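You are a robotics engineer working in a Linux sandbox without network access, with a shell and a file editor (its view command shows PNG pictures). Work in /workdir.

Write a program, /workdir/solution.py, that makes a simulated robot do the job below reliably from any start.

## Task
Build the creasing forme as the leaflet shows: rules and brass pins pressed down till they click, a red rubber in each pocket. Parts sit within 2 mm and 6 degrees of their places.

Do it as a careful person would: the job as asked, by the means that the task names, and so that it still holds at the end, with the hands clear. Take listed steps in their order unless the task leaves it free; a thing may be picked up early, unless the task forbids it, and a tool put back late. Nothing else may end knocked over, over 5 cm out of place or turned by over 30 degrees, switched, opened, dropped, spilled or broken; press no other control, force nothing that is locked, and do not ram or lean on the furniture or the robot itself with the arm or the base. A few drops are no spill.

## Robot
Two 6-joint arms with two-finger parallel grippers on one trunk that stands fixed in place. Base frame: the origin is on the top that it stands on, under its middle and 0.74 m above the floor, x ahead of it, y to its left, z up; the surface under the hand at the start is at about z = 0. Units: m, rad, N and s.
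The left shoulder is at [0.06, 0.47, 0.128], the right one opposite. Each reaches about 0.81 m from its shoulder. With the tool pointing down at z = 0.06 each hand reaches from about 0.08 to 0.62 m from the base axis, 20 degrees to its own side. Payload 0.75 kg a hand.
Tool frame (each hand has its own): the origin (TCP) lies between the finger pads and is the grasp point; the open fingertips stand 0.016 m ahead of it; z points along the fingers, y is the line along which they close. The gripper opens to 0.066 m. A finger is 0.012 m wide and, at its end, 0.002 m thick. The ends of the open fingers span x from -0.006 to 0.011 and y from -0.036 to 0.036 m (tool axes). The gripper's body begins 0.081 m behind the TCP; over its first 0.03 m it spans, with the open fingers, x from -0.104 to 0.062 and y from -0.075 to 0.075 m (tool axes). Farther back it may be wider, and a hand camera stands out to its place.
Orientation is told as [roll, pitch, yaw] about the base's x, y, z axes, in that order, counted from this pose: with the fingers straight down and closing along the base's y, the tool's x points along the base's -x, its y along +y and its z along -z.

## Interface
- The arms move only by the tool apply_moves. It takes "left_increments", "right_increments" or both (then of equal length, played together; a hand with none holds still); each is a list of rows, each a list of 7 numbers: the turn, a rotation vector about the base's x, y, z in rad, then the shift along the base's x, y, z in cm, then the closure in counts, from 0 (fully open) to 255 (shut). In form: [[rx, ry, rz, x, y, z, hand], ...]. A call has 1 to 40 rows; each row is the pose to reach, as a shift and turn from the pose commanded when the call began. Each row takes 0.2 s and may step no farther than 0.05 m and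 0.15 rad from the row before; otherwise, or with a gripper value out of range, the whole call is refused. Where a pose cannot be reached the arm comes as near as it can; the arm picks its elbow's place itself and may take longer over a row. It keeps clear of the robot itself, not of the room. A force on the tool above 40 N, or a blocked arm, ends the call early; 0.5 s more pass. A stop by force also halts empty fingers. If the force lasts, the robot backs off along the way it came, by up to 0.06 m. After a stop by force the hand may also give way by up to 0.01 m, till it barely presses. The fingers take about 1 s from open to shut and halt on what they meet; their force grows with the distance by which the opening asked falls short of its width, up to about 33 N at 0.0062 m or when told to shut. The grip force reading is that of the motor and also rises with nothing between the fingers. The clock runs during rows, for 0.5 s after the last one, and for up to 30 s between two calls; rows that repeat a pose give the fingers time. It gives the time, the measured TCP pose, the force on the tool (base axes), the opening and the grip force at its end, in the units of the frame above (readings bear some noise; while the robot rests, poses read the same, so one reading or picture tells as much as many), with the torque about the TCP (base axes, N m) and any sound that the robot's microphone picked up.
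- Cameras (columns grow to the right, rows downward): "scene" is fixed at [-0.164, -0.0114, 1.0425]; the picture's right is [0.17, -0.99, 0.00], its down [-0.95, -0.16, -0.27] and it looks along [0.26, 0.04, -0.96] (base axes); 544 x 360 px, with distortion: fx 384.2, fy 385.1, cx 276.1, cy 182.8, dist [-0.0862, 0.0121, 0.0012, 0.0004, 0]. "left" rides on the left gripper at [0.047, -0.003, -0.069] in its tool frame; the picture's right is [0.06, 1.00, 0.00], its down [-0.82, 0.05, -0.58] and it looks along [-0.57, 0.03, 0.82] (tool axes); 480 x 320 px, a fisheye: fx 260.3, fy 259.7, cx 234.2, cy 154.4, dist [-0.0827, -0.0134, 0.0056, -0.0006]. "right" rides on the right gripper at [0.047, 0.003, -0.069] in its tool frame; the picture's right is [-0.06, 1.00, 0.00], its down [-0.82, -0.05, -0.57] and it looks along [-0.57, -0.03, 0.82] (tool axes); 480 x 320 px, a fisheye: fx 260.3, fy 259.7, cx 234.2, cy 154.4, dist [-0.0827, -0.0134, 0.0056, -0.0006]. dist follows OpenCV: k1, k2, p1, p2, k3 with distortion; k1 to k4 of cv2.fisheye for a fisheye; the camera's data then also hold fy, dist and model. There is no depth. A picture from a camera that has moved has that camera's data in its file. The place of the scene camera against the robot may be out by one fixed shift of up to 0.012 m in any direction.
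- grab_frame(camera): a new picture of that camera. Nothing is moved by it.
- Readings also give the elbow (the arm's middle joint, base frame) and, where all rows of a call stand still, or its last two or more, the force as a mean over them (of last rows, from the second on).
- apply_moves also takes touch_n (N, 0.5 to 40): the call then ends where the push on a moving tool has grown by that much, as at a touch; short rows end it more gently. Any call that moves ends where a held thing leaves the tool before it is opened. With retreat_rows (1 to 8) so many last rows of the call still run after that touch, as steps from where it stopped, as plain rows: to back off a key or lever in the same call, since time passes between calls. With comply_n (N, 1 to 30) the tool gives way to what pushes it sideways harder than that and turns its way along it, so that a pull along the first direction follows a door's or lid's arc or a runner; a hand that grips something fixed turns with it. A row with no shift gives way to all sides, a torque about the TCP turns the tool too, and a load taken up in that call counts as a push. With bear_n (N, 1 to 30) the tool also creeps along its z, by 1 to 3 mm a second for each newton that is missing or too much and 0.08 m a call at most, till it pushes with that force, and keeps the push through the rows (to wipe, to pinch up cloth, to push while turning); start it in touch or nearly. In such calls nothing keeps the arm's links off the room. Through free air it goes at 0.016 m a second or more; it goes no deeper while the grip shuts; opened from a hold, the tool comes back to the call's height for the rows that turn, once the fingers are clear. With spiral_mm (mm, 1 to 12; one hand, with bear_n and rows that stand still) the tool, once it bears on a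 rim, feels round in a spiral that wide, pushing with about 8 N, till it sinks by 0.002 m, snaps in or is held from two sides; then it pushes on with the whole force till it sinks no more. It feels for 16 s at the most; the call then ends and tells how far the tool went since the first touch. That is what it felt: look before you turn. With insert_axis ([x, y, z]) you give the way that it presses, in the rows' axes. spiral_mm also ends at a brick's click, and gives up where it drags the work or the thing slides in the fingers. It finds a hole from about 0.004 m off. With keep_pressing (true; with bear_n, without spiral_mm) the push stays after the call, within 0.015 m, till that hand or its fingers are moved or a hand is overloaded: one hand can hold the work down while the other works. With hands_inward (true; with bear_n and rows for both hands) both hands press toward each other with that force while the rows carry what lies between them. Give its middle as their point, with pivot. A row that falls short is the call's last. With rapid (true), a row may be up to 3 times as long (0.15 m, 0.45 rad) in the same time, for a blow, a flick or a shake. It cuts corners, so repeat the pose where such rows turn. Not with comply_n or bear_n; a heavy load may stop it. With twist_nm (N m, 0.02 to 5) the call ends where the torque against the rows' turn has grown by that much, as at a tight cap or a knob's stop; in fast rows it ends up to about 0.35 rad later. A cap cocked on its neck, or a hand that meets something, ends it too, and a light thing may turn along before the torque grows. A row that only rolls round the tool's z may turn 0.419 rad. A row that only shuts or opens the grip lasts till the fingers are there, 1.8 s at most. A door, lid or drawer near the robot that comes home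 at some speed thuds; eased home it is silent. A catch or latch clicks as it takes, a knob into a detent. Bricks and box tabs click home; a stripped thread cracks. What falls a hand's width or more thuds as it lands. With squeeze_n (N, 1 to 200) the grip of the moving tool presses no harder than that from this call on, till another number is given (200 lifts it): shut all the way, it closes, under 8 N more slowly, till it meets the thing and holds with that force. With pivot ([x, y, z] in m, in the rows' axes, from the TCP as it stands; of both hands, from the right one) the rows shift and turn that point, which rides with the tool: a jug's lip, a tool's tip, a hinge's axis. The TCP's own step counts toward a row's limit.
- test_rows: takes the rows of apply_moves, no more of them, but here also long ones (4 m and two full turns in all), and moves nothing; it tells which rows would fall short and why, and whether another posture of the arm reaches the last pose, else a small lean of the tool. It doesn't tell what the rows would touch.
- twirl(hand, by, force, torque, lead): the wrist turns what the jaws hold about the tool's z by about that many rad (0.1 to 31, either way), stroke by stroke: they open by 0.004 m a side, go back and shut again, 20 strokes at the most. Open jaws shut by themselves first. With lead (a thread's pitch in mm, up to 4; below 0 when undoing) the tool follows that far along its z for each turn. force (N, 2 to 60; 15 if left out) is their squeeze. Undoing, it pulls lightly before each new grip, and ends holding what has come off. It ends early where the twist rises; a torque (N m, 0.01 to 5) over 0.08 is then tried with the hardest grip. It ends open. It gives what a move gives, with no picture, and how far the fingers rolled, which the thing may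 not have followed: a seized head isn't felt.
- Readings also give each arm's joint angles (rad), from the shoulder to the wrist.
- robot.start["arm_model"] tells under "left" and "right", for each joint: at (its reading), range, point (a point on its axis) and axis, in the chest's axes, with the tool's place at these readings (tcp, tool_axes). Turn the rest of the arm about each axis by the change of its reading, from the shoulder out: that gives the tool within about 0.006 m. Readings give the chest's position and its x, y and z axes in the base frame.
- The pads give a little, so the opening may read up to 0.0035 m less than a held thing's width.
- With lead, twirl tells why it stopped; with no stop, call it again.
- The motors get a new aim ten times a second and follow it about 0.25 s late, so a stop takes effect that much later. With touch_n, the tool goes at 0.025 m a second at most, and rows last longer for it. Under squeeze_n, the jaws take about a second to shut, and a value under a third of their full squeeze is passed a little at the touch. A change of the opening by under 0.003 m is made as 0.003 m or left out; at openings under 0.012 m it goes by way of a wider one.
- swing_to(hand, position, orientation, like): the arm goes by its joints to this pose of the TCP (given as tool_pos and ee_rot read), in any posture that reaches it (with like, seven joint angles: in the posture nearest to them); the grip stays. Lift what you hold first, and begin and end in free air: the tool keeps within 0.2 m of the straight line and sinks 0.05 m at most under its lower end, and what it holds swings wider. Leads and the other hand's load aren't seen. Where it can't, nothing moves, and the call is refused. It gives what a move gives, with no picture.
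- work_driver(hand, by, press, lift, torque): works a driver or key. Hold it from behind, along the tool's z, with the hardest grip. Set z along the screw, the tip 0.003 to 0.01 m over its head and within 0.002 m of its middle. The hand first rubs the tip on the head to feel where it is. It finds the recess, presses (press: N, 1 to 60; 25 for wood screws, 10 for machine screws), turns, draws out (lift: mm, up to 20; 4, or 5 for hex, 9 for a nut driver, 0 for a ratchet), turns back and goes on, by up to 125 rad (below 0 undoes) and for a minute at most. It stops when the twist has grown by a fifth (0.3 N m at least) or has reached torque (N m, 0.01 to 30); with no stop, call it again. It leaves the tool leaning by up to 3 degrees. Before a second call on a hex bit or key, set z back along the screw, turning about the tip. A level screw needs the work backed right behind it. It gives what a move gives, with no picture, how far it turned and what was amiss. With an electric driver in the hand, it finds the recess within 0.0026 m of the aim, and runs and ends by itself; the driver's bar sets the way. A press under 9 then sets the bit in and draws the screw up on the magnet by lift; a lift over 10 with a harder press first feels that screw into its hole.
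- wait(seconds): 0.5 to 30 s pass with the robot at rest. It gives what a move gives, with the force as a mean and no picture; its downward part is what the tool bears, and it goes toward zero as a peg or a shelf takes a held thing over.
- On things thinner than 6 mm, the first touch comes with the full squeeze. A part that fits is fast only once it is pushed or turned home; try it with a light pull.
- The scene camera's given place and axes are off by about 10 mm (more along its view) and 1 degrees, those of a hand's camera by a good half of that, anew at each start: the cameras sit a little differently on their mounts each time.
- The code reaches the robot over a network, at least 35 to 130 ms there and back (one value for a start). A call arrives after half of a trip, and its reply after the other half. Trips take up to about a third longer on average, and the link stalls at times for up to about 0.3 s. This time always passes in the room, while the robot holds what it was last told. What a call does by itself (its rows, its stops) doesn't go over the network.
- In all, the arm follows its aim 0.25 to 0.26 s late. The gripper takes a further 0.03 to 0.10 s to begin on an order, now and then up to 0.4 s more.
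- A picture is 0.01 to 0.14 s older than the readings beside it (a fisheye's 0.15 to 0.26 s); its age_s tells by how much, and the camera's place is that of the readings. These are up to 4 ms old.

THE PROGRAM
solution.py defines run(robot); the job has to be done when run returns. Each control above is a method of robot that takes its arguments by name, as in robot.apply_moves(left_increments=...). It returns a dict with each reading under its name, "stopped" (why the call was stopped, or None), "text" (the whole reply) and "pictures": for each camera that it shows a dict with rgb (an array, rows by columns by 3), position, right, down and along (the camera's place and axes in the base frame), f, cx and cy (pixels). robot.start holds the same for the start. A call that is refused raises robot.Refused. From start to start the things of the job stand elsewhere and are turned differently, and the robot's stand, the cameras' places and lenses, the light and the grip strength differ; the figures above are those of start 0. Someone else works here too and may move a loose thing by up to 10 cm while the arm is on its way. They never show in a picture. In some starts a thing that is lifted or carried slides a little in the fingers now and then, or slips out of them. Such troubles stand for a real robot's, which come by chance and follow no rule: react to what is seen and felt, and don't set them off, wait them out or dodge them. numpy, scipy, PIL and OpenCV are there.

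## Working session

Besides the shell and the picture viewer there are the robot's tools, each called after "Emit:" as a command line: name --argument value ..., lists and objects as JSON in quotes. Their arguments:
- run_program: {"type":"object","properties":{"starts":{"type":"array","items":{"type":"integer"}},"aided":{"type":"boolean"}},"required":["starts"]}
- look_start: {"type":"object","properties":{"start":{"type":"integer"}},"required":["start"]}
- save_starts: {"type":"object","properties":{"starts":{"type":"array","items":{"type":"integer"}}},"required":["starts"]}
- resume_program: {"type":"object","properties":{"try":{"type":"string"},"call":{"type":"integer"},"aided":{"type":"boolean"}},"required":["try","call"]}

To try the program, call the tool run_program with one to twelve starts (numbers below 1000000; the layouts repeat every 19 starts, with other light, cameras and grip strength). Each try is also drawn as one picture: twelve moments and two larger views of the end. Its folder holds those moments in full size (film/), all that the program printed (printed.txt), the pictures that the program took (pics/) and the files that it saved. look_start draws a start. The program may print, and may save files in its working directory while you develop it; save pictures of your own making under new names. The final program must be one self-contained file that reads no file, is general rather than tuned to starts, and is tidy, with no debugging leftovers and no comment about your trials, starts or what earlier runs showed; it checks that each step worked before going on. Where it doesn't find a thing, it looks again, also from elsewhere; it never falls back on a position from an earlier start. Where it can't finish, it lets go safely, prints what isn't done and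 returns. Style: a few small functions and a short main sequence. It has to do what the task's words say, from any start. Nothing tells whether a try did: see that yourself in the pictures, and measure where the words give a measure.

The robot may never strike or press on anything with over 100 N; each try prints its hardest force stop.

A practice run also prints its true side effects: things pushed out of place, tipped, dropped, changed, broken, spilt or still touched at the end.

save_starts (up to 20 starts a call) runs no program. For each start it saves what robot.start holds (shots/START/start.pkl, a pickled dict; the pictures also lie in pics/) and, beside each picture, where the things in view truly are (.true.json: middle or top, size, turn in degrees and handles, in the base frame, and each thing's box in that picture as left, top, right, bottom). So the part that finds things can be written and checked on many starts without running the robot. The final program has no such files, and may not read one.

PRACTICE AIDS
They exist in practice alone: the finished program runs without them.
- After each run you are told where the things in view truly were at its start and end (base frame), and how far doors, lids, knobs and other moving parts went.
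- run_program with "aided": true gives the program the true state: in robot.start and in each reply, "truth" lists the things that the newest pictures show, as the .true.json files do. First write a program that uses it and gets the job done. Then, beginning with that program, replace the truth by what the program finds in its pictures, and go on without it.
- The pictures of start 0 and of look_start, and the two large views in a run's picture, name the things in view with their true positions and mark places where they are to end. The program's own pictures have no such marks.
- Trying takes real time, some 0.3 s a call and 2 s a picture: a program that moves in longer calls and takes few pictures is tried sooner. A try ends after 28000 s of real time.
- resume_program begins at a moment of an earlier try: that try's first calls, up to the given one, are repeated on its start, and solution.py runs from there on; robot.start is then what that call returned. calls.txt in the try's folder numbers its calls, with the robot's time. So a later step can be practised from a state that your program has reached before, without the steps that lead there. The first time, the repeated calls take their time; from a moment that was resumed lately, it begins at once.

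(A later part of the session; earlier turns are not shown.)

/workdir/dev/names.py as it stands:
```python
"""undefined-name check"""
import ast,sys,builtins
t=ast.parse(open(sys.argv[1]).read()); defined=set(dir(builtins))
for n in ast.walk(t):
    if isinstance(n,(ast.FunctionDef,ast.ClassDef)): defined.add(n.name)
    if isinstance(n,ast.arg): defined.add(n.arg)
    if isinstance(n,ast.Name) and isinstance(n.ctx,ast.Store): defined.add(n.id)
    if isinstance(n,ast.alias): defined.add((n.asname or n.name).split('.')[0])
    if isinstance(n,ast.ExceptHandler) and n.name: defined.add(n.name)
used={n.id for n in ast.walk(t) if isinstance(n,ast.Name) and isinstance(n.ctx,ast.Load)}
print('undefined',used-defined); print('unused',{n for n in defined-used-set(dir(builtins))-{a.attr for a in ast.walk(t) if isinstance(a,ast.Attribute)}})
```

```bash
cd /workdir && cat src/50_work.py src/60_main.py
```

```text
# ---------------------------------------------------------------- choosing arm and grip

HOVER = 45 * MM
Move = namedtuple('Move', 'cost arm grip source seat turn target target_turn')


def tips_at(depth, lean, yaw=0.0):
    """The tool's pose in a part's frame, its lowest fingertip corner that far below the part's top."""
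    return at(z=5.5 * MM * abs(np.sin(lean)) - depth, yaw=yaw) @ pose((0, -lean, 0)) @ DOWN @ at(z=-FINGERTIP)


def strain(arm, forme, T):
    """How awkward it is to work at a tool pose: near the end of the reach, near the robot or the leaflet, or tried in vain."""
    joints = arm.solve(at(z=HOVER) @ T)
    if joints is None or joints[2] < STRETCHED or arm.solve(T, joints) is None:
        return np.inf
    hand = apply(inv(forme.place_for(arm)) @ T, HAND)
    leaflet = max(0, (hand[:, 1] - 0.5 * hand[:, 2] - 0.13 - np.maximum(abs(hand[:, 0]) - 0.2, 0)).max())
    failures = sum((abs(gap(T, other)) < doubt_of(7, 15)).all() for other in arm.failed_at)
    return (8 * max(0, 1.05 - joints[2], 0.75 - joints[4]) + (joints[5] / 2.4) ** 6 + 2 * joints[3] ** 2
            + leaflet / (10 * MM) + arm.crowding(T) / (4 * MM) + 3 * failures)


def best_turn(arm, forme, board, seat, grip):
    """The cost and the turn of the easiest way round to hold a part in its seat."""
    top = board.place_for(arm) @ seat.top
    turns = arm.heading(top[:3, 3]) - yaw_of(top) + np.array([0, -40, 40, -80, 80]) * DEG if seat.kind is PIN else (0, np.pi)
    return min((strain(arm, forme, top @ at(yaw=turn) @ grip) + 0.01 * k, turn) for k, turn in enumerate(turns))


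def best_move(arms, forme, source, seats, target):
    """The easiest way for one arm to bring a part from one of these seats to a seat of the forme."""
    best = Move(np.inf, *[None] * 7)
    for lean in (0, 10, -10, 20, -20, 28, -28, 35, -35):
        for arm, across in product(arms, (0, 90) if target.kind is RUBBER else (0,)):
            grip = tips_at(target.kind.grip_depth + abs(lean) / 20 * MM, lean * DEG, across * DEG)
            extra = abs(lean) / 10 + across / 60
            cost, target_turn = best_turn(arm, forme, forme, target, grip) if extra < best.cost else (np.inf, 0)
            for seat in seats if cost + extra < best.cost else ():
                more, turn = best_turn(arm, forme, source, seat, grip)
                if cost + extra + more < best.cost:
                    best = Move(cost + extra + more, arm, grip, source, seat, turn, target, target_turn)
    return best


def plan(arms, forme, source, kind):
    """The hardest empty seat, and the first move toward it: straight there, or into another empty seat on the way."""
    seats = [seat for seat in source.seats_for(kind) if seat.full]
    direct = {target: best_move(arms, forme, source, seats, target) for target in forme.seats_for(kind) if not target.full}
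    goal = max(direct, key=lambda target: direct[target].cost)
    routes = [[direct[goal]]]
    if direct[goal].cost > 3:
        routes += [[first, best_move(arms, forme, forme, [stop], goal)] for stop, first in direct.items() if stop is not goal]
    return goal, min(routes, key=lambda route: sum(move.cost + 2 for move in route))[0]


# ---------------------------------------------------------------- handling a part

def width_in(grip, kind):
    return abs(grip[:3, 1]) @ kind.size


def approach(arm, board, where, heights):
    """Steps down to a tool pose given in the board's frame, correcting by sight, till it is there."""
    for count, height in enumerate(heights + heights[-1:] * 2, 1):
        arm.go(board.pose[arm] @ at(z=height * MM) @ where)
        sight(arm, board)
        miss = gap(at(z=height * MM) @ where, inv(board.pose[arm]) @ arm.tool)
        if count >= len(heights) and np.linalg.norm(miss[3:] * [1, 1, 0.7]) < 1.4 * MM:
            break


def holds(arm):
    width = arm.load and width_in(inv(arm.held), arm.load)
    return bool(width) and max(width - 5 * MM, 0.6 * MM) < arm.opening < width + 1.5 * MM


def close_on(arm, kind, top, grip):
    """Shuts the fingers on the part whose top is at this pose."""
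    off = gap(inv(grip), inv(arm.tool) @ top)
    arm.open_to(0)
    arm.play([], squeeze_n=kind.squeeze)
    arm.load, arm.held = kind, moved(inv(grip), off * [0, 1, 0, 1, 0, 1])
    say('  closed', kind.name, show(off), 'opening', arm.opening)
    if not holds(arm):
        raise Trouble(f'the {kind.name} was not gripped')


def let_go(arm, play=7 * MM):
    arm.open_to(width_in(inv(arm.held), arm.load) + play)
    arm.load = arm.held = None
    arm.play([])


def pick(arm, board, seat, turn, grip):
    top = seat.top @ at(z=0.6 * seat.high, yaw=turn)
    arm.open_to(width_in(grip, seat.kind) + (7 if board.fixed else 14) * MM)
    arm.travel(board.place_for(arm) @ at(z=HOVER) @ top @ grip)
    sight(arm, board, wide=True)
    approach(arm, board, top @ grip, (20, 7, 0))
    seat.full, seat.high = False, 0
    close_on(arm, seat.kind, board.pose[arm] @ top, grip)


def draw_out(arm, rubber):
    """Draws a rubber that stands too near the arm's base out to a free place, the hand leaning away from the base."""
    pic, start = arm.look(), rubber.pose[arm][:3, 3]
    green, lanes = colours(pic)[1], []
    for turn in np.array([0, 20, -20, 40, -40, 55, -55]) * DEG:
        lane = at(*start[:2], 0, arm.heading(start) + turn)
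        floor = apply(inv(pic.pose) @ lane, np.array([[x, y, 0] for x in range(30, 95, 6) for y in range(-30, 31, 6)]) * MM)
        clear, hidden = (pic.sample(mask, pic.pixels(floor)).mean() for mask in (green, 1.0 - pic.free))
        lanes.append((clear + 0.8 * hidden - 0.02 * abs(turn), apply(lane, [62 * MM, 0, start[2]])))
    free, end = max(lanes, key=lambda lane: lane[0])
    say('draw out', start * 1000, end * 1000, [round(float(l[0]), 2) for l in lanes])
    if free < 0.85:
        raise Trouble('there is no room beside a rubber')
    first, last = (at(*point, arm.heading(point)) @ tips_at(11 * MM, -30 * DEG) for point in (start, end))
    arm.open_to(46 * MM)
    arm.travel(first @ at(z=-60 * MM))
    sight(arm, rubber, wide=True)
    first = at(*rubber.pose[arm][:3, 3] - start) @ first
    out = (arm.forward(arm.command(arm.solve(first)))[:3, 3] - arm.shoulder) * [1, 1, 0]
    first[:3, 3] += unit(out) * max(0, 0.124 - np.linalg.norm(out))
    say('  radius', np.linalg.norm(out))
    arm.go(first, step=12 * MM)
    arm.open_to(0)
    arm.play([], squeeze_n=12)
    say('  opening', arm.opening, truth_near(arm))
    arm.follow([at(z=5 * MM) @ moved(first, gap(first, last) * share) for share in np.linspace(0, 1, 6)] + [last])
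    arm.open_to(46 * MM)
    arm.play([])
    arm.rise(HOVER)
    return at(*end)


def steps_at(pic, image, outlines, inner, outer):
    """By how much the image exceeds, so many pixels within the upper and the lower end of each outline, what lies beyond."""
    ends = np.take_along_axis(outlines, outlines[..., 1:].argsort(1)[:, [0, -1]], 1)
    inside, beyond = (np.mean([pic.sample(image, ends + [[u, v], [u, -v]], np.nan) for u in (-1, 0, 1)], 0) for v in (inner, -outer))
    return np.nan_to_num(inside - beyond)


def likeness(pic, kind, outlines):
    """How well each outline fits a held part: its tint ends there. A pin's shiny top shows by any change of colour."""
    colour = np.moveaxis(np.log(cv2.GaussianBlur(np.float32(pic.rgb), (0, 0), 0.6) + 10), -1, 0)
    tint = np.tanh(np.subtract(*colour[kind.tint]) / 2)
    if kind is not PIN:
        return steps_at(pic, tint, outlines, 2.3, 0.7).sum(1)
    whole, top = (np.minimum(np.linalg.norm([steps_at(pic, image, lines, reach, reach) for image in colour], axis=0), 1.2)
                  for lines, reach in ((outlines, 1.5), (outlines[:, PIN.corners[:, 2] == 0], 2.5)))
    return (steps_at(pic, np.minimum(tint, 0.35), outlines, 1.5, 1.5) + 0.15 * whole).sum(1) + 0.1 * top[:, 0]


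def check_hold(arm, pic):
    """Finds how far the part has slid sideways in the fingers, and a pin swung; a swing too small to be sure of counts as none."""
    kind = arm.load
    section = apply(arm.held, kind.corners[kind.corners[:, 2] == 0] if kind in RULES else kind.corners) * [1, 0, 1]
    slides, swings = np.array(list(product(np.arange(-10, 10, 0.2), np.arange(-39, 40, 1.5) if kind is PIN else [0]))).T
    pads, level = at(z=FINGERTIP - 4 * MM), np.cross([0, 1, 0], arm.held[:3, 2])
    shifts = [pads @ pose((0, swing * DEG, 0), level * slide * MM) @ inv(pads) for slide, swing in zip(slides, swings)]
    outlines = pic.pixels(np.array([apply(inv(arm.camera) @ shift, section) for shift in shifts]))
    scores = likeness(pic, kind, outlines) * np.exp(-0.5 * ((slides / 8) ** 2 + (swings / 40) ** 2))
    say('  raw swing', swings[scores.argmax()]) if kind is PIN else 0
    if abs(swings[scores.argmax()]) < 7:
        scores[swings != 0] = 0
    say('  hold', round(scores.max(), 3), round(slides[scores.argmax()], 1), swings[scores.argmax()], truth_near(arm))
    note(what='hold', fit=dict(pose=inv(arm.camera) @ shifts[scores.argmax()] @ arm.held, hits=np.ones(1)), camera=arm.camera, held=arm.held, load=kind.name)
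    if scores.max() > 0.025:
        arm.held = shifts[scores.argmax()] @ arm.held


def foot_of(arm, mouth):
    """The pose of the held part's underside, seen from a seat's mouth."""
    return inv(mouth) @ arm.tool @ arm.held @ at(z=-arm.load.size[2])


def tool_for(arm, foot):
    return foot @ at(z=arm.load.size[2]) @ inv(arm.held)


def tamp(arm, forme, beside):
    """Presses the held part on the board, which shows how deep it sits in the fingers, and levels a lightly held one."""
    approach(arm, forme, tool_for(arm, beside), (9,))
    spot = forme.pose[arm] @ beside
    targets = [tool_for(arm, spot @ at(z=height * MM)) for height in (5, 2, 0, -1, -1.5)]
    arm.follow(targets, np.linspace([0, 0, 0], [0, 0, -4], 5), spot[:3, 3], squeeze_n=PIN.squeeze if arm.load is PIN else 20)
    arm.play([], squeeze_n=arm.load.squeeze)
    sight(arm, forme)
    foot = gap(at(), foot_of(arm, forme.pose[arm] @ beside))
    say('  tamp', show(foot), truth_near(arm))
    height, swing = arm.load.size[2], abs(arm.held[1, :3])
    arm.held = arm.held @ at(z=-height) @ pose(-foot[:3] * swing, (0, 0, -foot[5])) @ at(z=height)


def regrip(arm, forme, grip):
    """Lets the tamped part stand free between the fingers, and takes it anew."""
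    kind, top = arm.load, inv(forme.pose[arm]) @ arm.tool @ arm.held
    top = at(*top[:2, 3], kind.size[2], yaw_of(top))
    arm.relax()
    let_go(arm, 5 * MM)
    arm.settle()
    approach(arm, forme, top @ grip, (0,))
    close_on(arm, kind, forme.pose[arm] @ top, grip)


# A part goes in corner first: the corner is swept against the seat's side and then its end, and the part is set upright.
# Each stage leads to a row in so many steps. Its second half is repeated if the corner then stands too high or too deep.
#                       shift (mm)       share of tilt  push (N)         steps  highest
#                       along across up  roll pitch     along across up
RULE_ENTRY = np.array([[-3.0, -1.7, 2.0, 1, 1, 0.0, 0.0, 0.0, 0, 0.0],
                       [-3.0, -1.7, -1.0, 1, 1, 0.0, 0.0, -0.7, 2, 0.3],
                       [-3.0, 0.5, -1.7, 1, 1, 0.0, 0.8, -1.1, 4, -0.6],
                       [-3.0, 0.0, -2.8, 0, 1, 0.0, 0.0, -0.4, 5, -1.8],
                       [1.5, 0.0, -3.2, 0, 1, 1.3, 0.0, -0.3, 3, -1.8],
                       [1.2, 0.0, -4.2, 0, 0, 1.0, 0.0, -0.9, 4, -1.5]])
BLOCK_ENTRY = np.array([[-2.0, -2.0, 2.0, 1, 1, 0.0, 0.0, 0.0, 0, 0.0],
                        [-2.0, -2.0, -1.8, 1, 1, 0.0, 0.0, -0.3, 3, -0.7],
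                        [0.7, 0.7, -2.8, 1, 1, 0.4, 0.4, -0.7, 3, -1.4],
                        [0.3, 0.3, -3.2, 0, 0, 0.2, 0.2, -1.5, 4, -1.2]])
DEEPEST = -4.8


def tilted(arm, mouth, way, step):
    """The tool pose for a step of an entry. The columns of way point along, across and up, toward the leading corner."""
    corner = way @ (arm.load.size * [0.5, 0.5, 0])
    roll, pitch = np.cross([0, 0, 1], way.T[1::-1]) * (arm.load.tilt * step[3:5])[:, None]
    return tool_for(arm, mouth @ pose(pitch, corner + way @ step[:3] * MM) @ pose(roll) @ at(*-corner))


def ways_in(arm, frame):
    """The ways within reach to lead the held part into the mouth at this pose, those toward the shoulder first."""
    if arm.load is PIN:
        ways = [at(yaw=arm.heading(frame[:3, 3]) - yaw_of(frame))[:3, :3] * [0, side, 1] for side in (1, -1)]
    else:
        inward = np.where((arm.shoulder - frame[:3, 3]) @ frame[:3, :2] > 0, 1, -1)
        ways = [np.diag([*inward * signs, 1]) for signs in ((1, 1), (1, -1), (-1, 1), (-1, -1))]
    found = []
    for way in ways:
        T = tilted(arm, frame, way, RULE_ENTRY[0])
        joints = arm.solve(at(z=12 * MM) @ T, arm.want)
        if joints is not None and joints[2] > min(0.8, arm.want[2] - 0.1):
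            found.append((arm.crowding(T) // (6 * MM), len(found), way))
    if not found:
        raise Trouble(f'the {arm.load.name} cannot be tilted at its seat')
    return [way for _, _, way in sorted(found)]


def enter(arm, forme, mouth, attempt):
    """Leads the held part into the mouth of its seat; at some later attempts, by another corner."""
    ways, stages = ways_in(arm, forme.pose[arm] @ mouth), RULE_ENTRY if arm.load in RULES else BLOCK_ENTRY
    way = ways[(0, 0, 1, 0, 2, 0)[attempt] % len(ways)]
    corner, lower = way @ (arm.load.size * [0.5, 0.5, 0]), 0
    approach(arm, forme, tilted(arm, mouth, way, stages[0]), (12, 6, 1))
    say('  enter', attempt, len(ways), np.diag(way)[:2], 'q2 %.2f' % arm.joints[2], 'miss')
    for start, end in zip(stages, stages[1:]):
        steps, rolled, upright = np.linspace(start, end, int(end[8]) + 1)[1:], end[3] == 1, not end[4]
        for steps in (steps, steps[len(steps) // 2:]):
            frame = forme.pose[arm] @ mouth
            targets = [at(z=-lower * MM) @ tilted(arm, frame, way, step) for step in steps]
            arm.follow(targets, steps[:, 5:8] @ (frame[:3, :3] @ way).T, apply(frame, corner),
                       dead=(0.03 * rolled, 0.012 if upright else 0.03))
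            sight(arm, forme)
            along, across, up = (apply(foot_of(arm, forme.pose[arm] @ mouth), corner) - corner) @ way / MM
            say('    stage', np.array([along, across, up]), 'low %.1f' % lower, truth_near(arm))
            if max(along, across) > 3.5:
                raise Trouble('the corner slid over the seat')
            if DEEPEST < up < end[9] or upright:
                break
            lower = np.clip(lower + up - np.clip(up, DEEPEST + 1, end[9] - 0.7), -2.5, 2.5)
        if up > end[9] and not rolled:
            raise Trouble('the corner does not sink into the seat')


def press(arm, forme, where, point, limits):
    """Presses down toward a tool pose in small steps, no harder than needed or than the limits for the way and its end,
    till something clicks. Gives the height that was left. The pose and the point pressed are in the forme's frame."""
    force, least = 1.5, np.inf
    while True:
        target = forme.pose[arm] @ where
        high = gap(target, arm.tool)[5]
        stuck, least = least - high < 0.7 * MM, min(least, high)
        down = int(least < 3.5 * MM)
        force = 1.4 * force + 1 if stuck else max(force, down * min(5.5, limits[1]))
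        say('      push %.1f high %.1f' % (force, high * 1000), arm.reply[arm.side + '_ft_force'], arm.heard, truth_near(arm))
        if arm.clicked or force > limits[down] or high < -4 * MM:
            break
        arm.want = arm.turned = arm.joints
        arm.follow([at(z=max(high - 2.5 * MM, -0.5 * MM)) @ target], [[0, 0, -force]], apply(forme.pose[arm], point), (0, 0))
        if high > 7 * MM:
            sight(arm, forme)
    say('  pushed %.1f left %.1f' % (force, least * 1000), arm.heard, truth_near(arm))
    arm.relax()
    return least


def look_over(arm, forme, beside):
    arm.rise(22 * MM)
    arm.go(forme.pose[arm] @ tool_for(arm, beside @ at(z=22 * MM)))
    check_hold(arm, sight(arm, forme))


def make_ready(arm, forme, beside, grip, anew):
    """Brings the held part over the board, makes sure of how it sits in the fingers, and takes it anew if it sits badly."""
    arm.travel(forme.pose[arm] @ tool_for(arm, beside @ at(z=35 * MM)))
    sight(arm, forme, wide=True)
    if not holds(arm):
        raise Trouble(f'the {arm.load.name} is no longer held')
    tamp(arm, forme, beside)
    look_over(arm, forme, beside)
    off = gap(grip @ at(z=FINGERTIP), inv(arm.held) @ at(z=FINGERTIP))
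    say('  off', show(off))
    if anew or np.linalg.norm(off[:3]) > 9.5 * DEG or np.hypot(*off[3:5]) > 0.4 * arm.load.size[0] or not -3.5 * MM < off[5] < 2.5 * MM:
        tamp(arm, forme, beside)
        regrip(arm, forme, grip)
        look_over(arm, forme, beside)


def insert(arm, forme, seat, turn, attempt):
    """Leads the held part into a seat and pushes it down; a rule or pin that binds on the way is pressed home once let go."""
    mouth, depth = seat.pose @ at(yaw=turn), arm.load.size[2] - arm.load.proud
    enter(arm, forme, mouth, attempt)
    limits, enough = ((4, 4), 1.4 * MM) if arm.load is RUBBER else ((6, 18 * (seat.goal is seat)), depth - 4 * MM)
    seat.high = press(arm, forme, tool_for(arm, mouth @ at(z=-depth)), mouth[:3, 3], limits)
    if seat.high > enough:
        raise Trouble(f'the {arm.load.name} does not go down')


def place(arm, forme, seat, turn, grip):
    """Tries a few times to put the held part in a seat of the forme; tells whether that worked."""
    arm.heard = ''
    for attempt in range(6):
        try:
            arm.rise(30 * MM if attempt else 55 * MM)
            make_ready(arm, forme, seat.beside @ at(yaw=turn), grip, attempt == 3)
            insert(arm, forme, seat, turn, attempt)
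        except Trouble:
            if not arm.clicked:
                if holds(arm):
                    continue
                raise
        let_go(arm)
        seat.full, seat.fast = True, arm.clicked or seat.kind is RUBBER and seat.goal is seat
        arm.rise(HOVER)
        say('  placed', attempt, arm.heard, truth_near(arm, (forme.pose[arm] @ seat.pose)[:3, 3]))
        return True
    return False


def press_home(arms, forme, seat, along):
    """Presses a part down with the shut fingertips, so far along it from its middle; tells whether it stands in its seat."""
    top = seat.top @ at(x=along * seat.kind.size[0])
    options = [(lean / 10 + 2 * np.cos(turn * DEG) ** 2, arm, top @ tips_at(0, lean * DEG, turn * DEG) @ at(x=-5 * MM * (lean > 0)))
               for arm in arms for lean in (0, 12, 24, 35) for turn in range(0, 360, 30)]
    _, arm, where = min(options, key=lambda o: o[0] + strain(o[1], forme, forme.pose[o[1]] @ o[2]))
    arm.open_to(3 * MM)
    arm.travel(forme.pose[arm] @ at(z=35 * MM) @ where)
    arm.heard = ''
    sight(arm, forme, wide=True)
    approach(arm, forme, where, (13,))
    say('  home', along, arm.side)
    try:
        left = press(arm, forme, where, top[:3, 3], (10, 30))
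        seat.high = max(left, 0)
        return abs(left) < 3.5 * MM
    finally:
        seat.fast = arm.clicked
        arm.rise(HOVER)


# ---------------------------------------------------------------- the job

def find_forme(arms, forme):
    def confirm(arm, rough):
        calibrate(arm, forme, rough)
        calibrate(arm.other, forme, rough)

    search(arms, forme.name, lambda pic: spot_boards(pic, forme.size), confirm)


def find_rubber(arms):
    def confirm(arm, rough):
        rubber = survey_rubber(arm, rough)
        if np.linalg.norm((rubber.pose[arm][:3, 3] - arm.shoulder)[:2]) < 0.148:
            rubber = survey_rubber(arm, draw_out(arm, rubber))
        return rubber

    return search(arms, RUBBER.name, spot_rubbers, confirm)


def find_rack(arms, forme, racks, kind):
    """The rack that the next part of this kind comes from. If it seems to have none left, it is looked over once more."""
    rack = next(rack for rack in racks if rack.seats_for(kind))

    def confirm(arm, rough):
        if survey(arm, racks, rough) is not rack:
            raise Trouble('that is the other rack')
        if not any(seat.full for seat in rack.seats_for(kind)):
            pic = arm.look()
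            for seat in rack.seats_for(kind):
                seat.full = (filled(pic, inv(pic.pose) @ rack.pose[arm], seat) or 0) > 0.4

    if not rack.pose or not any(seat.full for seat in rack.seats_for(kind)):
        rack.pose.clear()
        search(arms, rack.name, lambda pic: spot_boards(pic, rack.size, [board for board in [forme] + racks if board.pose]), confirm)
    return rack


def fetch(move):
    """Picks the part of a move. If that fails, the pose is avoided from then on, and a loose source is looked for anew."""
    try:
        pick(move.arm, move.source, move.seat, move.turn, move.grip)
    except Trouble:
        move.arm.failed_at.append(move.source.place_for(move.arm) @ move.seat.top @ at(yaw=move.turn) @ move.grip)
        if not move.source.fixed:
            move.source.pose.clear()
        raise


def deliver(forme, move, goal):
    """Puts the held part in the seat of its move or, failing that, in an easier one, from where it can be taken on."""
    arm, grip = move.arm, move.grip
    empty = [(*best_turn(arm, forme, forme, seat, grip), seat) for seat in forme.seats_for(goal.kind) if not seat.full]
    others = sorted((way for way in empty if way[0] < 5 and way[2] is not move.target), key=lambda way: way[0])
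    for _, turn, seat in ([(0, move.target_turn, move.target)] + others[:1]) * 2:
        seat.goal = goal
        if place(arm, forme, seat, turn, grip):
            return
        say('  GAVE UP at', seat.pose[:2, 3] * 1000)
        arm.failed_at.append(forme.pose[arm] @ seat.top @ at(yaw=turn) @ grip)
    arm.rise(30 * MM)
    tamp(arm, forme, seat.beside @ at(yaw=turn))
    raise Trouble(f'the {goal.kind.name} does not go in')


def carry(forme, move, goal):
    """Brings a part one seat farther. One that leaves the fingers over a seat is next felt for in that seat."""
    if move.arm is None:
        raise Trouble(f'no {goal.kind.name} can be brought to its place')
    say(move.seat.kind.name, [(move.arm.side, round(float(move.cost), 1), round(np.degrees(np.arccos(-move.grip[2, 2]))), move.target.pose[:2, 3] * 1000)], goal is move.target, move.arm.reply.get('clock'))
    fetch(move)
    try:
        deliver(forme, move, goal)
    except Trouble:
        say('LOST?', move.arm.opening, move.arm.heard, truth_lost(move.arm, move.seat.kind))
        for board in (forme, move.source):
            for seat in board.seats_for(goal.kind):
                seat.full |= np.linalg.norm(gap(board.pose[move.arm] @ seat.top, move.arm.tool)[3:5]) < 18 * MM
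        raise


def make_fast(arms, forme, seat):
    """Presses on a rule or pin that has not clicked: on its middle, and if it stands well there, on its ends."""
    for along in {RUBBER: (), PIN: (0,)}.get(seat.kind, (0, 0.35, -0.35)):
        with suppress(Trouble):
            if not press_home(arms, forme, seat, along):
                break
        if seat.fast:
            break


def next_step(arms, forme, racks, kind):
    """Finds the forme, or sees to a part that stands loose in it, or else brings the next one."""
    if len(forme.anchor) < len(arms):
        return find_forme(arms, forme)
    seat = next((seat for seat in forme.seats_for(kind) if seat.full and not seat.fast), None)
    if seat is None:
        goal, move = plan(arms, forme, find_rubber(arms) if kind is RUBBER else find_rack(arms, forme, racks, kind), kind)
        return carry(forme, move, goal)
    goal = seat if seat.goal.full else seat.goal
    if goal is seat:
        make_fast(arms, forme, seat)
    if not seat.fast:
        carry(forme, best_move(arms, forme, forme, [seat], goal), goal)


def clear_away(arms):
    """Lowers what the hands hold to the boards' height, lets go of it, and takes them off the work."""
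    for arm in arms:
        with suppress(Trouble):
            if holds(arm):
                arm.go(at(z=min(BOARD_TOP - foot_of(arm, at())[2, 3], 0)) @ arm.tool, step=10 * MM)
        for _ in range(3):
            with suppress(Trouble):
                if arm.load:
                    let_go(arm)
                if not arm.parked:
                    arm.rise(HOVER)
                    arm.park()


def fit_all(arms, forme, racks, kind):
    """Fits the parts of one kind, starting afresh after each mishap."""
    for _ in range(20):
        checkpoint(arms, [forme] + racks)
        try:
            next_step(arms, forme, racks, kind)
        except Trouble as trouble:
            print(f'Starting afresh: {trouble}.')
            clear_away(arms)
        if all(seat.fast for seat in forme.seats_for(kind)):
            return True
    return False


def run(robot):
    arms = [Arm(robot, side) for side in ('left', 'right')]
    arms[0].other, arms[1].other = arms[::-1]
    forme, racks = make_boards()
    for kind in RULES + [RUBBER, PIN]:
        if not fit_all(arms, forme, racks, kind):
            break
    clear_away(arms)
    missing = [seat.kind.name for seat in forme.seats if not seat.fast]
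    print('Not fitted: ' + ', '.join(missing) + '.' if missing else 'The forme is built.')
    say('END', missing, final_truth(arms))
```

```bash
cd /workdir && cat src/40_find.py
```

```text
# ---------------------------------------------------------------- finding things

CELL = 3 * MM
GRID = np.stack(np.meshgrid(np.arange(-0.15, 0.75, CELL), np.arange(-0.6, 0.6, CELL), 0), -1)[:, :, 0]
WIDE, NEAR = (16, 12, 8, 5, 3, 2), (8, 5, 3, 2)


def colours(pic):
    r, g, b = np.moveaxis(cv2.GaussianBlur(pic.rgb, (0, 0), 0.7).astype(np.float32) + 4, -1, 0)
    glaring = r > 250
    wood = np.where(glaring, r > 1.12 * b, (r > 1.06 * g) & (r > 1.25 * b)) & (r < 1.5 * g) & (r > 70) & (b > 0.3 * r)
    green = (g > 1.06 * r) & (g > 1.04 * b)
    red = (r > np.where(glaring, 1.5, 1.7) * np.maximum(g, b)) & (r > 50)
    return [(mask & (pic.free > 0)).astype(np.float32) for mask in (wood, green, red)]


def spot_boards(pic, size, avoid=()):
    """Rough poses, best first, of wooden rectangles of this size on the green top."""
    pixels = pic.pixels(apply(inv(pic.pose) @ at(z=BOARD_TOP), GRID))
    wood, green = (pic.sample(mask, pixels) for mask in colours(pic)[:2])
    half = int(np.hypot(*size) / 2 / CELL) + 8
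    u, v = np.meshgrid(*[np.arange(-half, half + 1) * CELL] * 2)
    yaws, scores = np.arange(0, 90 if size[0] == size[1] else 180, 3) * DEG, []
    for a in yaws:
        out = np.maximum(abs(u * np.cos(a) + v * np.sin(a)) - size[0] / 2, abs(v * np.cos(a) - u * np.sin(a)) - size[1] / 2)
        body, rim, ring = (m / m.sum() for m in (out < 0, (out < 0) & (out > -15 * MM), (out > 3 * MM) & (out < 20 * MM)))
        scores.append(cv2.filter2D(wood, -1, (body + rim) / 2 - ring, borderType=cv2.BORDER_CONSTANT)
                      - cv2.filter2D(green, -1, (body + rim) / 2, borderType=cv2.BORDER_CONSTANT))
    scores, found = np.array(scores), []
    for board in avoid:
        inside = abs(apply(inv(board.place_for(None)), GRID)[..., :2]) < board.size / 2 + 40 * MM
        scores[:, inside.all(-1)] = -1
    while len(found) < 3 and scores.max() > 0.25:
        a, i, j = np.unravel_index(scores.argmax(), scores.shape)
        found.append(at(*GRID[i, j, :2], BOARD_TOP, yaws[a]))
        scores[:, np.linalg.norm(GRID - GRID[i, j], axis=-1) < 0.12] = -1
    return found


def spot_rubbers(pic):
    """Rough poses of red things of a rubber's size that stand on the green top."""
    _, green, red = colours(pic)
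    count, _, stats, centres = cv2.connectedComponentsWithStats(np.uint8(red))
    found = []
    for k in range(1, count):
        point = pic.ground(centres[k], RUBBER.size[2] / 2)
        area = stats[k, cv2.CC_STAT_AREA] * (np.linalg.norm(point - pic.pose[:3, 3]) / pic.focal[0]) ** 2
        ring = circle(at(*point[:2]), 35 * MM)[:, 0]
        if 200 < area / MM ** 2 < 1300 and pic.sample(green, pic.pixels(apply(inv(pic.pose), ring))).mean() > 0.3:
            found.append(at(*point[:2], RUBBER.size[2]))
    return found


def filled(pic, T, seat):
    """How much of a seat's part shows, by its colour, where its top belongs; None if that is out of view."""
    length, width, _ = seat.kind.size
    probes = np.array([[[x, y, 0] for y in (-1 * MM, 0, 1 * MM, -width - 5 * MM, width + 5 * MM)] for x in np.linspace(-0.4, 0.4, 9) * length])
    pixels = pic.pixels(apply(T @ seat.top, probes))
    r, g, b = (pic.sample(channel, pixels) + 4 for channel in np.moveaxis(np.float32(pic.rgb), -1, 0))
    tint = (r - b) / (r + b)
    if seat.kind is RUBBER:
        match = r[:, 1] > 1.6 * g[:, 1]
    elif seat.kind is PIN:
        match = (tint[:, :3].max(1) > tint[:, 3:].min(1) + 0.12) & (r[:, 1] > 0.3 * r[:, 3:].max(1))
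    else:
        match = (tint[:, :3].min(1) < 0.6 * tint[:, 3:].max(1)) & (r[:, :3].min(1) > 0.3 * r[:, 3:].min(1))
    in_view = pic.sample(pic.free, pixels[:, 1]) > 0
    return match[in_view].mean() if in_view.sum() > 2 else None


def agreement(pic, T, board):
    """How well the picture bears out which seats of a board are full."""
    shown = [(filled(pic, T, seat), seat.full) for seat in board.seats]
    return np.mean([0.5] + [share if full else 1 - share for share, full in shown if share is not None])


def most_hits(fits):
    return max(fits, key=lambda fit: fit.hits.sum())


def nearby(T, step):
    return [at(x * step, y * step) @ T for x, y in ((0, 0), (1, 1), (1, -1), (-1, 1), (-1, -1))]


def viewpoint(arm, point, distance, turn=0.0, slant=22 * DEG):
    """A reachable tool pose from which the camera sees the point at this slant to the fingers' direction."""
    back = at(*distance * np.array([np.sin(slant), 0, -np.cos(slant)]) - arm.camera[:3, 3])
    views = {lean: at(*point, arm.heading(point)) @ pose((0, -lean * DEG, 0)) @ at(yaw=turn) @ DOWN @ back for lean in range(-45, 41, 5)}
    for lean in sorted(views, key=lambda lean: abs(lean + 10) + 5 * arm.crowding(views[lean]) / MM):
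        joints = arm.solve(views[lean])
        if joints is not None and joints[2] > STRETCHED:
            return views[lean]
    raise Trouble('no view of a thing is within reach')


def views_of(arm, point, distance, opening, slant=22 * DEG):
    """Pictures of a place from above, the hand turned in different ways, or from as near to that as the arm gets."""
    arm.open_to(opening)
    for turn in (0, 40, -40):
        with suppress(Trouble):
            arm.travel(viewpoint(arm, point, distance, turn * DEG, slant))
        yield arm.look()


def nearest_arm(arms, T):
    return min(arms, key=lambda arm: np.linalg.norm(arm.shoulder - T[:3, 3]))


def look_around(arms):
    """Pictures of the top: the scene camera's, then the hands' from several places."""
    for arm in arms:
        arm.park()
    yield Picture(arms[0].robot.grab_frame(camera='scene')['pictures']['scene'])
    for distance, spots in ((0.32, ((75, 0.28), (100, 0.3), (35, 0.3))), (0.42, ((0, 0.26), (15, 0.45), (55, 0.48)))):
        for arm, (bearing, reach) in product(arms, spots):
            turned = at(*arm.shoulder[:2], 0, -np.sign(arm.shoulder[1]) * bearing * DEG)
            yield next(views_of(arm, apply(turned, [reach, 0, 0]), distance, FULL_OPENING))


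def search(arms, name, spot, confirm):
    """Looks around until a closer look confirms something spotted."""
    for pic in look_around(arms):
        for rough in spot(pic):
            with suppress(Trouble):
                return confirm(nearest_arm(arms, rough), rough)
    raise Trouble(f'the {name} was not found')


def levelled(T):
    return at(*T[:2, 3], BOARD_TOP, yaw_of(T))


def identify(pic, boards, rough):
    """The board that fits the picture best near a rough place, and its fit."""
    size = boards[0].size
    spots = [T for T in spot_boards(pic, size) if np.linalg.norm(gap(T, rough)[3:]) < 0.15]
    turns = np.arange(0, 360, 90 if size[0] == size[1] else 180) * DEG
    guesses = [inv(pic.pose) @ T @ at(yaw=turn) for spot in spots[:1] + [rough] for T in nearby(spot, 9 * MM) for turn in turns]
    fits = [(board, board.fit(pic, guess, doubt_of(5, 30), WIDE)) for board in boards for guess in guesses]
    return max(fits, key=lambda pair: pair[1].hits.sum() * agreement(pic, pair[1].pose, pair[0]))


def survey(arm, boards, rough, least=0.45):
    """Looks at a place from above; gives which of the boards lies there, having found its pose."""
    for pic in views_of(arm, rough[:3, 3], 0.27, FULL_OPENING, 26 * DEG):
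        board, fit = identify(pic, boards, rough)
        if fit.share < least:
            level = levelled(pic.pose @ fit.pose)
            pic.pose = level @ inv(fit.pose)
            board, fit = identify(pic, boards, level)
        say('survey', board.name, fit.hits.sum(), '%.2f %.2f' % (fit.share, agreement(pic, fit.pose, board)), show(gap(at(), arm.tool @ arm.camera @ fit.pose)))
        if fit.share > least and agreement(pic, fit.pose, board) > 0.6:
            board.pose[arm] = arm.tool @ arm.camera @ fit.pose
            return board
    raise Trouble('no board is where one seemed to be')


def survey_rubber(arm, rough):
    rubber, yaws = LooseRubber(), np.arange(0, 180, 20) * DEG
    for pic in views_of(arm, rough[:3, 3], 0.21, 40 * MM):
        for spot in sorted(spot_rubbers(pic), key=lambda T: np.linalg.norm(gap(T, rough)[3:])):
            fit = most_hits(rubber.fit(pic, inv(pic.pose) @ spot @ at(yaw=yaw), doubt_of(3, 6), NEAR) for yaw in yaws)
            say('rubber', fit.hits.sum(), round(fit.share, 2), show(gap(at(), pic.pose @ fit.pose)))
            if fit.share > 0.55:
                rubber.pose[arm] = pic.pose @ fit.pose
                return rubber
    raise Trouble('no rubber is where one seemed to be')


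def sight(arm, board, wide=False):
    """Brings the arm's idea of a board's pose up to date from one picture."""
    pic, guess = arm.look(), board.place_for(arm)
    free = pic.free.copy()
    if arm.load:
        pic.hide(cv2.convexHull(np.float32(pic.pixels(apply(inv(arm.camera) @ arm.held, arm.load.corners)))), 2)

    def credible(fit):
        return arm not in board.anchor or np.linalg.norm(gap(pic.pose, board.anchor[arm] @ inv(fit.pose))[3:]) < 13 * MM

    fit = near = board.fit(pic, inv(pic.pose) @ guess, doubt_of(1, 3), NEAR)
    if wide and fit.share < 0.8:
        others = [board.fit(pic, inv(pic.pose) @ T, doubt_of(2, 15), WIDE) for T in nearby(board.anchor.get(arm, guess), 8 * MM)]
        fit = max([near] + others, key=lambda fit: credible(fit) * fit.hits.sum() * (1.15 if fit is near else 1))
    note(what='sight', pic=pic.pose, fit=fit, board=board.name, camera=arm.camera, full=[s.full for s in board.seats], held=arm.held, load=arm.load and arm.load.name)
    say('      sight', board.name, fit.hits.sum(), '%.2f' % fit.share, show(gap(arm.tool, guess @ inv(fit.pose) @ inv(arm.camera))))
    seen = credible(fit) and (fit.share > 0.45 or fit.hits.sum() > 45 and not wide)
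    if not seen and not board.fixed and (wide or fit.seen > 60):
        raise Trouble(f'the {board.name} was not seen')
    board.pose[arm], pic.free, pic.share = pic.pose @ fit.pose if seen else guess, free, fit.share
    return pic


def find_camera(arm):
    """Finds the camera's place on the gripper from how it sees the fingers."""
    pic, model = arm.look(masked=False), finger_model(arm.opening)
    shifts = np.array(list(product(range(-30, 31, 5), range(-20, 21, 5), range(-32, 33, 8)))) * MM
    guesses = [at(*shift) @ inv(arm.camera) for shift in shifts]
    fit = most_hits(fit_pose(pic, pic.light, T, model, doubt_of(0.6, 8), WIDE) for T in guesses)
    say('fingers', fit.hits.sum(), fit.share, show(gap(arm.camera, inv(fit.pose))))
    if fit.share < 0.78:
        raise Trouble('the fingers were not seen')
    arm.camera = inv(fit.pose)


def find_offsets(arm, forme, views):
    """Finds the joints' offsets with which all views, each joint angles and a pose seen, show one level forme."""
    def misses(v):
        errors = [gap(arm.forward(q + v[:6]), at(v[6], v[7], BOARD_TOP, v[8]) @ inv(T) @ inv(arm.camera)) for q, T in views]
        return np.r_[(errors / doubt_of(0.2, 1)).ravel(), v[:6] / (3 * DEG)]

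    start = forme.pose[arm]
    best = least_squares(misses, np.r_[arm.offsets, start[:2, 3], yaw_of(start)], loss='soft_l1').x
    say('offsets', np.degrees(best[:6]), best[6:8] * 1000, np.degrees(best[8]), abs(misses(best)[:-6].reshape(-1, 6)).max(0))
    arm.offsets, forme.pose[arm] = best[:6], at(best[6], best[7], BOARD_TOP, best[8])


def calibrate(arm, forme, rough):
    """Gets to know an arm and its camera from several views of the forme."""
    forme.anchor.pop(arm, None)
    survey(arm, [forme], rough, 0.55)
    views = [(arm.joints, inv(arm.tool @ arm.camera) @ forme.pose[arm])]
    arm.open_to(40 * MM)
    for count, (turn, distance, shift) in enumerate(((0, 0.18, 0.03), (-50, 0.2, 0.06), (50, 0.2, 0.06), (0, 0.2, 0.12))):
        find_offsets(arm, forme, views)
        middle = forme.pose[arm][:3, 3]
        arm.go(viewpoint(arm, middle + shift * unit(arm.shoulder - middle) * [1, 1, 0], distance, turn * DEG, 10 * DEG))
        if not count:
            find_camera(arm)
            find_offsets(arm, forme, views)
        if sight(arm, forme, wide=True).share > 0.6:
            views.append((arm.joints, inv(arm.tool @ arm.camera) @ forme.pose[arm]))
    if len(views) < 4:
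        raise Trouble('the forme was not seen well')
    find_offsets(arm, forme, views)
    forme.anchor[arm] = forme.pose[arm]
```

```bash
cd /workdir && grep -n "checkpoint 2166" runs/036_start404/out.txt; awk '/checkpoint 2166/{f=1} f{print; n++} n>75{exit}' runs/036_start404/out.txt | cut -c1-200
```

```text
1378:checkpoint 2166
checkpoint 2166
brass pin [('right', 6.3, 35, array([119.,  18.]))] True 2338.3
      sight rack of long rules 286 0.97 [ 0.31  0.09 -0.57  3.1  -0.44 -1.25]
      sight rack of long rules 216 0.96 [ 0.04  0.18  0.11 -0.41  0.74  0.38]
      sight rack of long rules 137 0.91 [ 0.16  0.18 -0.01  0.1  -0.3   0.15]
      sight rack of long rules 137 0.94 [-0.15 -0.18  0.15 -0.1  -0.12 -0.33]
  closed brass pin [-0.18 -0.1   0.37  1.12  0.56  0.43] opening 0.0087
      sight forme 130 0.89 [ 0.06  0.44  0.35  3.6  -1.47 -0.34]
      sight forme 133 0.78 [ 0.23  0.27  0.74 -0.91 -0.53  1.99]
      sight forme 128 0.73 [ 0.01  0.07  0.01 -0.35 -0.09  0.06]
      sight forme 114 0.74 [ 0.01 -0.09  0.18 -0.72  0.51 -0.1 ]
  tamp [ 0.27 -0.12  0.01 -0.83  2.05 -1.12] -
      sight forme 144 0.84 [ 0.18  0.05 -0.3   1.24 -0.66  0.66]
  raw swing 1.5
  hold 0.552 1.2 0.0 -
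  off [ 0.   -0.03  0.   -0.57  0.   -0.12]
      sight forme 127 0.81 [ 0.06  0.03  0.22 -0.79  0.46  0.03]
      sight forme 128 0.76 [-0.3   0.09  0.15  0.1  -0.06 -0.32]
      sight forme 121 0.76 [-0.11  0.04  0.16 -0.71  0.09 -0.4 ]
  enter 0 2 [0. 1.] q2 0.86 miss
      sight forme 110 0.75 [ 0.31 -0.05 -0.2   0.22  0.22 -0.35]
    stage [ 0.   -2.11 -2.66] low 0.0 -
      sight forme 106 0.74 [ 0.06 -0.06  0.01  0.13  0.07  1.44]
    stage [ 0.   -1.01 -3.52] low 0.0 -
      sight forme 69 0.62 [ 0.03 -0.46 -0.84  1.2   0.98 -2.8 ]
    stage [ 0.   -0.17 -5.29] low 0.0 -
      push 1.5 high 6.8 [-9.7, -20.0, 2.5]  -
      push 3.1 high 7.7 [12.4, 24.3, -5.2]  -
      sight forme 77 0.65 [-0.08 -0.08 -0.08  0.41  0.04  1.04]
      push 5.3 high 9.3 [-3.0, -3.3, -6.1]  -
      sight forme 76 0.64 [ 0.05 -0.01 -0.06  0.15  0.23 -0.29]
      push 8.5 high 9.4 [7.2, 16.5, -2.2]  -
  pushed 8.5 left 6.8  -
  placed 0  -
checkpoint 2209
      sight forme 112 0.93 [ 0.13 -0.22 -0.02  0.1  -3.55  1.96]
      sight forme 75 0.82 [-0.   -0.31 -0.07 -0.26  0.25  0.63]
      sight forme 74 0.85 [-0.16 -0.18 -0.09 -0.31 -0.49 -0.69]
      sight forme 73 0.79 [-0.04  0.49  0.22  0.11  0.28  0.65]
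  home 0 left
      push 1.5 high 14.5 [-13.8, 14.2, -1.2]  -
      sight forme 70 0.80 [ 0.01 -0.16 -0.03  0.16  0.19 -0.06]
      push 1.5 high 10.9 [-0.4, 1.1, 4.7]  -
      sight forme 67 0.80 [ 0.03 -0.22 -0.09  0.03  0.29 -0.24]
      push 1.5 high 7.7 [1.4, -1.4, 4.4]  -
      sight forme 62 0.81 [-0.1  -0.17 -0.03  0.33 -0.38  0.75]
      push 1.5 high 5.3 [0.0, 0.3, 5.1]  -
      push 3.1 high 5.7 [11.5, -13.3, -0.3]  -
      push 5.5 high 3.2 [12.6, -14.7, -1.3]  -
      push 5.5 high 1.2 [9.3, -10.2, 0.1]  -
      push 5.5 high -1.1 [-6.6, 8.3, 7.6]  -
      push 8.7 high -1.1 [-7.0, 7.7, 8.1]  -
      push 13.2 high -1.1 [-2.8, 4.9, 12.2]  -
      push 13.2 high -10.1 [4.1, -2.1, 13.4]  -
  pushed 13.2 left -10.1  -
brass pin [('left', 0.0, 0, array([119.,  18.]))] True 2487.4
      sight forme 129 0.70 [ 0.48  0.35  0.19  0.39  0.18 -0.22]
      sight forme 135 0.76 [ 0.27  0.48 -0.12  0.98  1.04  0.3 ]
      sight forme 88 0.58 [ 0.02  0.27  0.08 -0.    0.12  0.81]
      sight forme 89 0.64 [-0.19 -0.19 -0.01 -0.39  0.31 -0.87]
  closed brass pin [-0.11  0.52 -0.06 -0.08  0.14 -0.07] opening 0.0
  failed the brass pin was not gripped
TROUBLE Starting afresh: the brass pin was not gripped.
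checkpoint 2245
brass pin [('right', 6.3, 35, array([119.,  18.]))] True 2465.2
      sight rack of long rules 242 0.89 [ 0.21 -0.12 -0.15 -0.69  0.86 -0.69]
      sight rack of long rules 213 0.90 [-0.06  0.15  0.22 -0.4   0.75 -0.05]
      sight rack of long rules 160 0.90 [ 0.01 -0.04  0.07  0.02 -0.    0.37]
      sight rack of long rules 140 0.80 [-0.05  0.14  0.08 -0.42  0.02 -0.07]
  closed brass pin [0.05 0.01 0.3  0.52 0.21 0.15] opening 0.0085
      sight forme 136 0.86 [-0.35 -0.    0.16 -0.03 -0.78 -0.19]
      sight forme 129 0.74 [ 0.22  0.48  0.62 -1.26 -0.89  1.95]
      sight forme 135 0.77 [-0.06  0.14  0.02 -0.19 -0.31 -1.51]
      sight forme 131 0.77 [-0.1  -0.1   0.08  0.29 -0.    1.38]
      sight forme 112 0.75 [-0.13 -0.13  0.05 -0.16  0.76  0.67]
  tamp [-0.4   0.22  0.21  0.78  0.56 -0.52] -
```

```bash
cd /workdir && cat dev/mk.sh dev/final.sh; ls dev; cat dev/harness.py 2>/dev/null | head -90
```

```text
#!/bin/bash
cd /workdir; cat src/*.py dev/harness.py "$@" > solution.py; python3 -c "import ast;ast.parse(open('solution.py').read())"
#!/bin/bash
cd /workdir; cat src/*.py | grep -v -E '^\s*(say|note|checkpoint|brief)\(' > solution.py; python3 dev/names.py solution.py; wc -l solution.py; awk 'length>140' solution.py | wc -l
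X0.pkl
an2.py
an3.py
an4.py
an5.py
ba1.py
ba2.py
ba3.py
calls.py
cam.py
coarse.pkl
coarse.py
devi.py
e10.py
e11.py
e12.py
e13.py
e14.py
e15.py
e16.py
e17.py
e18.py
e3.py
e4.py
e5.py
e6.py
e7.py
e8.py
e9.py
ent.py
f_T.pkl
final.sh
fing.py
fing2.py
fing3.py
fitv.py
fr1.py
fr2.py
fr3.py
glare.py
harness.py
holdp.py
holds.pkl
holds.py
holdt.py
holdv.py
kin.py
lib.py
main1.py
mk.sh
names.py
o.sh
pine.pkl
pine.py
pine2.py
pinm.py
pins.pkl
pins.py
pinv.py
rub404.pkl
seq.py
sheet.py
slip.py
st.py
state.py
stg.py
strip.py
sub.py
sum.sh
surv.pkl
surv.py
surv2.py
surv3.py
sw.py
sw2.py
t1.py
t2.py
t3.py
t4.py
t5.py
t6.py
t7.py
t8.py
track.py
xlib.py
xlib2.py
zoom.py


import pickle as _pk, time as _tm
_print = print
_OUT = open('out.txt', 'w')
def say(*a):
    with np.printoptions(precision=2, suppress=True, linewidth=220): _print(*a, file=_OUT, flush=True)
def show(v): return np.r_[np.degrees(v[:3]), np.array(v[3:]) * 1000]
class Spy:
    def __init__(s, robot):
        s._r = robot; s.start = robot.start; s.Refused = robot.Refused; s.f = open('calls.pkl', 'wb'); s.n = 0
        _pk.dump(('start', {}, robot.start), s.f)
    def __getattr__(s, name):
        def call(**kw):
            r = getattr(s._r, name)(**kw); s.n += 1; _pk.dump((name, kw, r), s.f); s.f.flush(); return r
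        return call
def note(**kw):
    kw = {k: (dict(v._asdict()) if hasattr(v, '_asdict') else v) for k, v in kw.items()}
    _pk.dump(('note', kw, None), SPY[0].f); SPY[0].f.flush()
SPY = []
def spy(robot):
    SPY.append(Spy(robot)); return SPY[0]

def checkpoint(arms, boards, **more):
    st = dict(n=SPY[0].n + BASE[0], arms=[{k: v for k, v in a.__dict__.items() if k not in ('robot', 'reply', 'other', 'load')} | dict(load=a.load and a.load.name) for a in arms],
              boards=[dict(pose={a.side: T for a, T in b.pose.items()}, anchor={a.side: T for a, T in b.anchor.items()}, full=[s.full for s in b.seats], fast=[s.fast for s in b.seats]) for b in boards], more=more)
    note(what='checkpoint', state=st); say('checkpoint', st['n'])
BASE = [0]
def restore(robot):
    import base64
    st = _pk.loads(base64.b64decode(STATE)); BASE[0] = st['n']
    arms = []
    for d in st['arms']:
        a = Arm.__new__(Arm); a.failed_at = []; a.turned = d['want']; a.__dict__.update(d); a.robot = robot; a.reply = {}; arms.append(a)
        a.load = {k.name: k for k in RULES + [PIN, RUBBER]}.get(d['load'])
    arms[0].other, arms[1].other = arms[1], arms[0]
    forme, racks = make_boards()
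    for b, d in zip([forme] + racks, st['boards']):
        b.pose = {a: d['pose'][a.side] for a in arms if a.side in d['pose']}
        b.anchor = {a: d.get('anchor', d['pose'])[a.side] for a in arms if b.fixed}
        for s, f, g in zip(b.seats, d['full'], d.get('fast', d['full'])): s.full = f; s.fast = g and b.fixed
    return arms, forme, racks, st['more']
def truth_near(arm, p=None):
    T = [t for t in arm.reply.get('truth', []) if 'holder' not in t['name']]
    if not T: return ''
    p = arm.tool[:3, 3] - [0, 0, .02] if p is None else p
    t = min(T, key=lambda t: np.linalg.norm(t['centre'] - p))
    if np.linalg.norm(t['centre'] - p) > .03: return '-'
    return '%s %s y%d t%d %s dz%.1f' % (t['name'][:6], t['centre'], t['yaw'], t['tilt'], t['foot_top_z'], 1000 * (arm.tool[2, 3] - t['centre'][2]))
def brief(arm):
    t = ' | '.join(l for l in arm.reply['text'].split('\n') if not l.startswith(('left_', 'right_', 'chest', 'left joints', 'right joints', 'truth', 'clock', 'stops so far', 'head pan')))
    if t: say('    *', arm.reply['clock'], t)
def truth_all(arm, kind):
    return [(t['centre'], t['yaw'], t['tilt'], t['foot_top_z']) for t in arm.reply.get('truth', []) if kind.name.split()[0] in t['name'] and 'holder' not in t['name']]
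def final_truth(arms):
    T = arms[0].robot.grab_frame(camera='scene').get('truth', [])
    return ' '.join('%s:%d/%d' % (t['name'][:2], t['foot_top_z'][1] * 1000, t['tilt']) for t in T if 'holder' not in t['name'])
def truth_lost(arm, kind):
    arm.robot.wait(seconds=0.5)
    T = arm.robot.grab_frame(camera=arm.side).get('truth', [])
    return arm.tool[:3, 3], [(t['centre'], t['yaw'], t['tilt'], t['foot_top_z']) for t in T if kind.name.split()[0] in t['name'] and 'holder' not in t['name']]

def print(*a): say('TROUBLE' if a[0].startswith('Start') else '', *a)
def _init(self, m): Exception.__init__(self, m); say('  failed', m)
Trouble.__init__ = _init
_run = run
def run(robot):
    robot = spy(robot)
    if 'STATE' not in globals(): return _run(robot)
    arms, forme, racks = restore(robot)[:3]
    for kind in RULES + [RUBBER, PIN]:
        if not all(s.fast for s in forme.seats_for(kind)) and not fit_all(arms, forme, racks, kind): break
    clear_away(arms)
    say('END', [s.kind.name for s in forme.seats if not s.fast], final_truth(arms))
```

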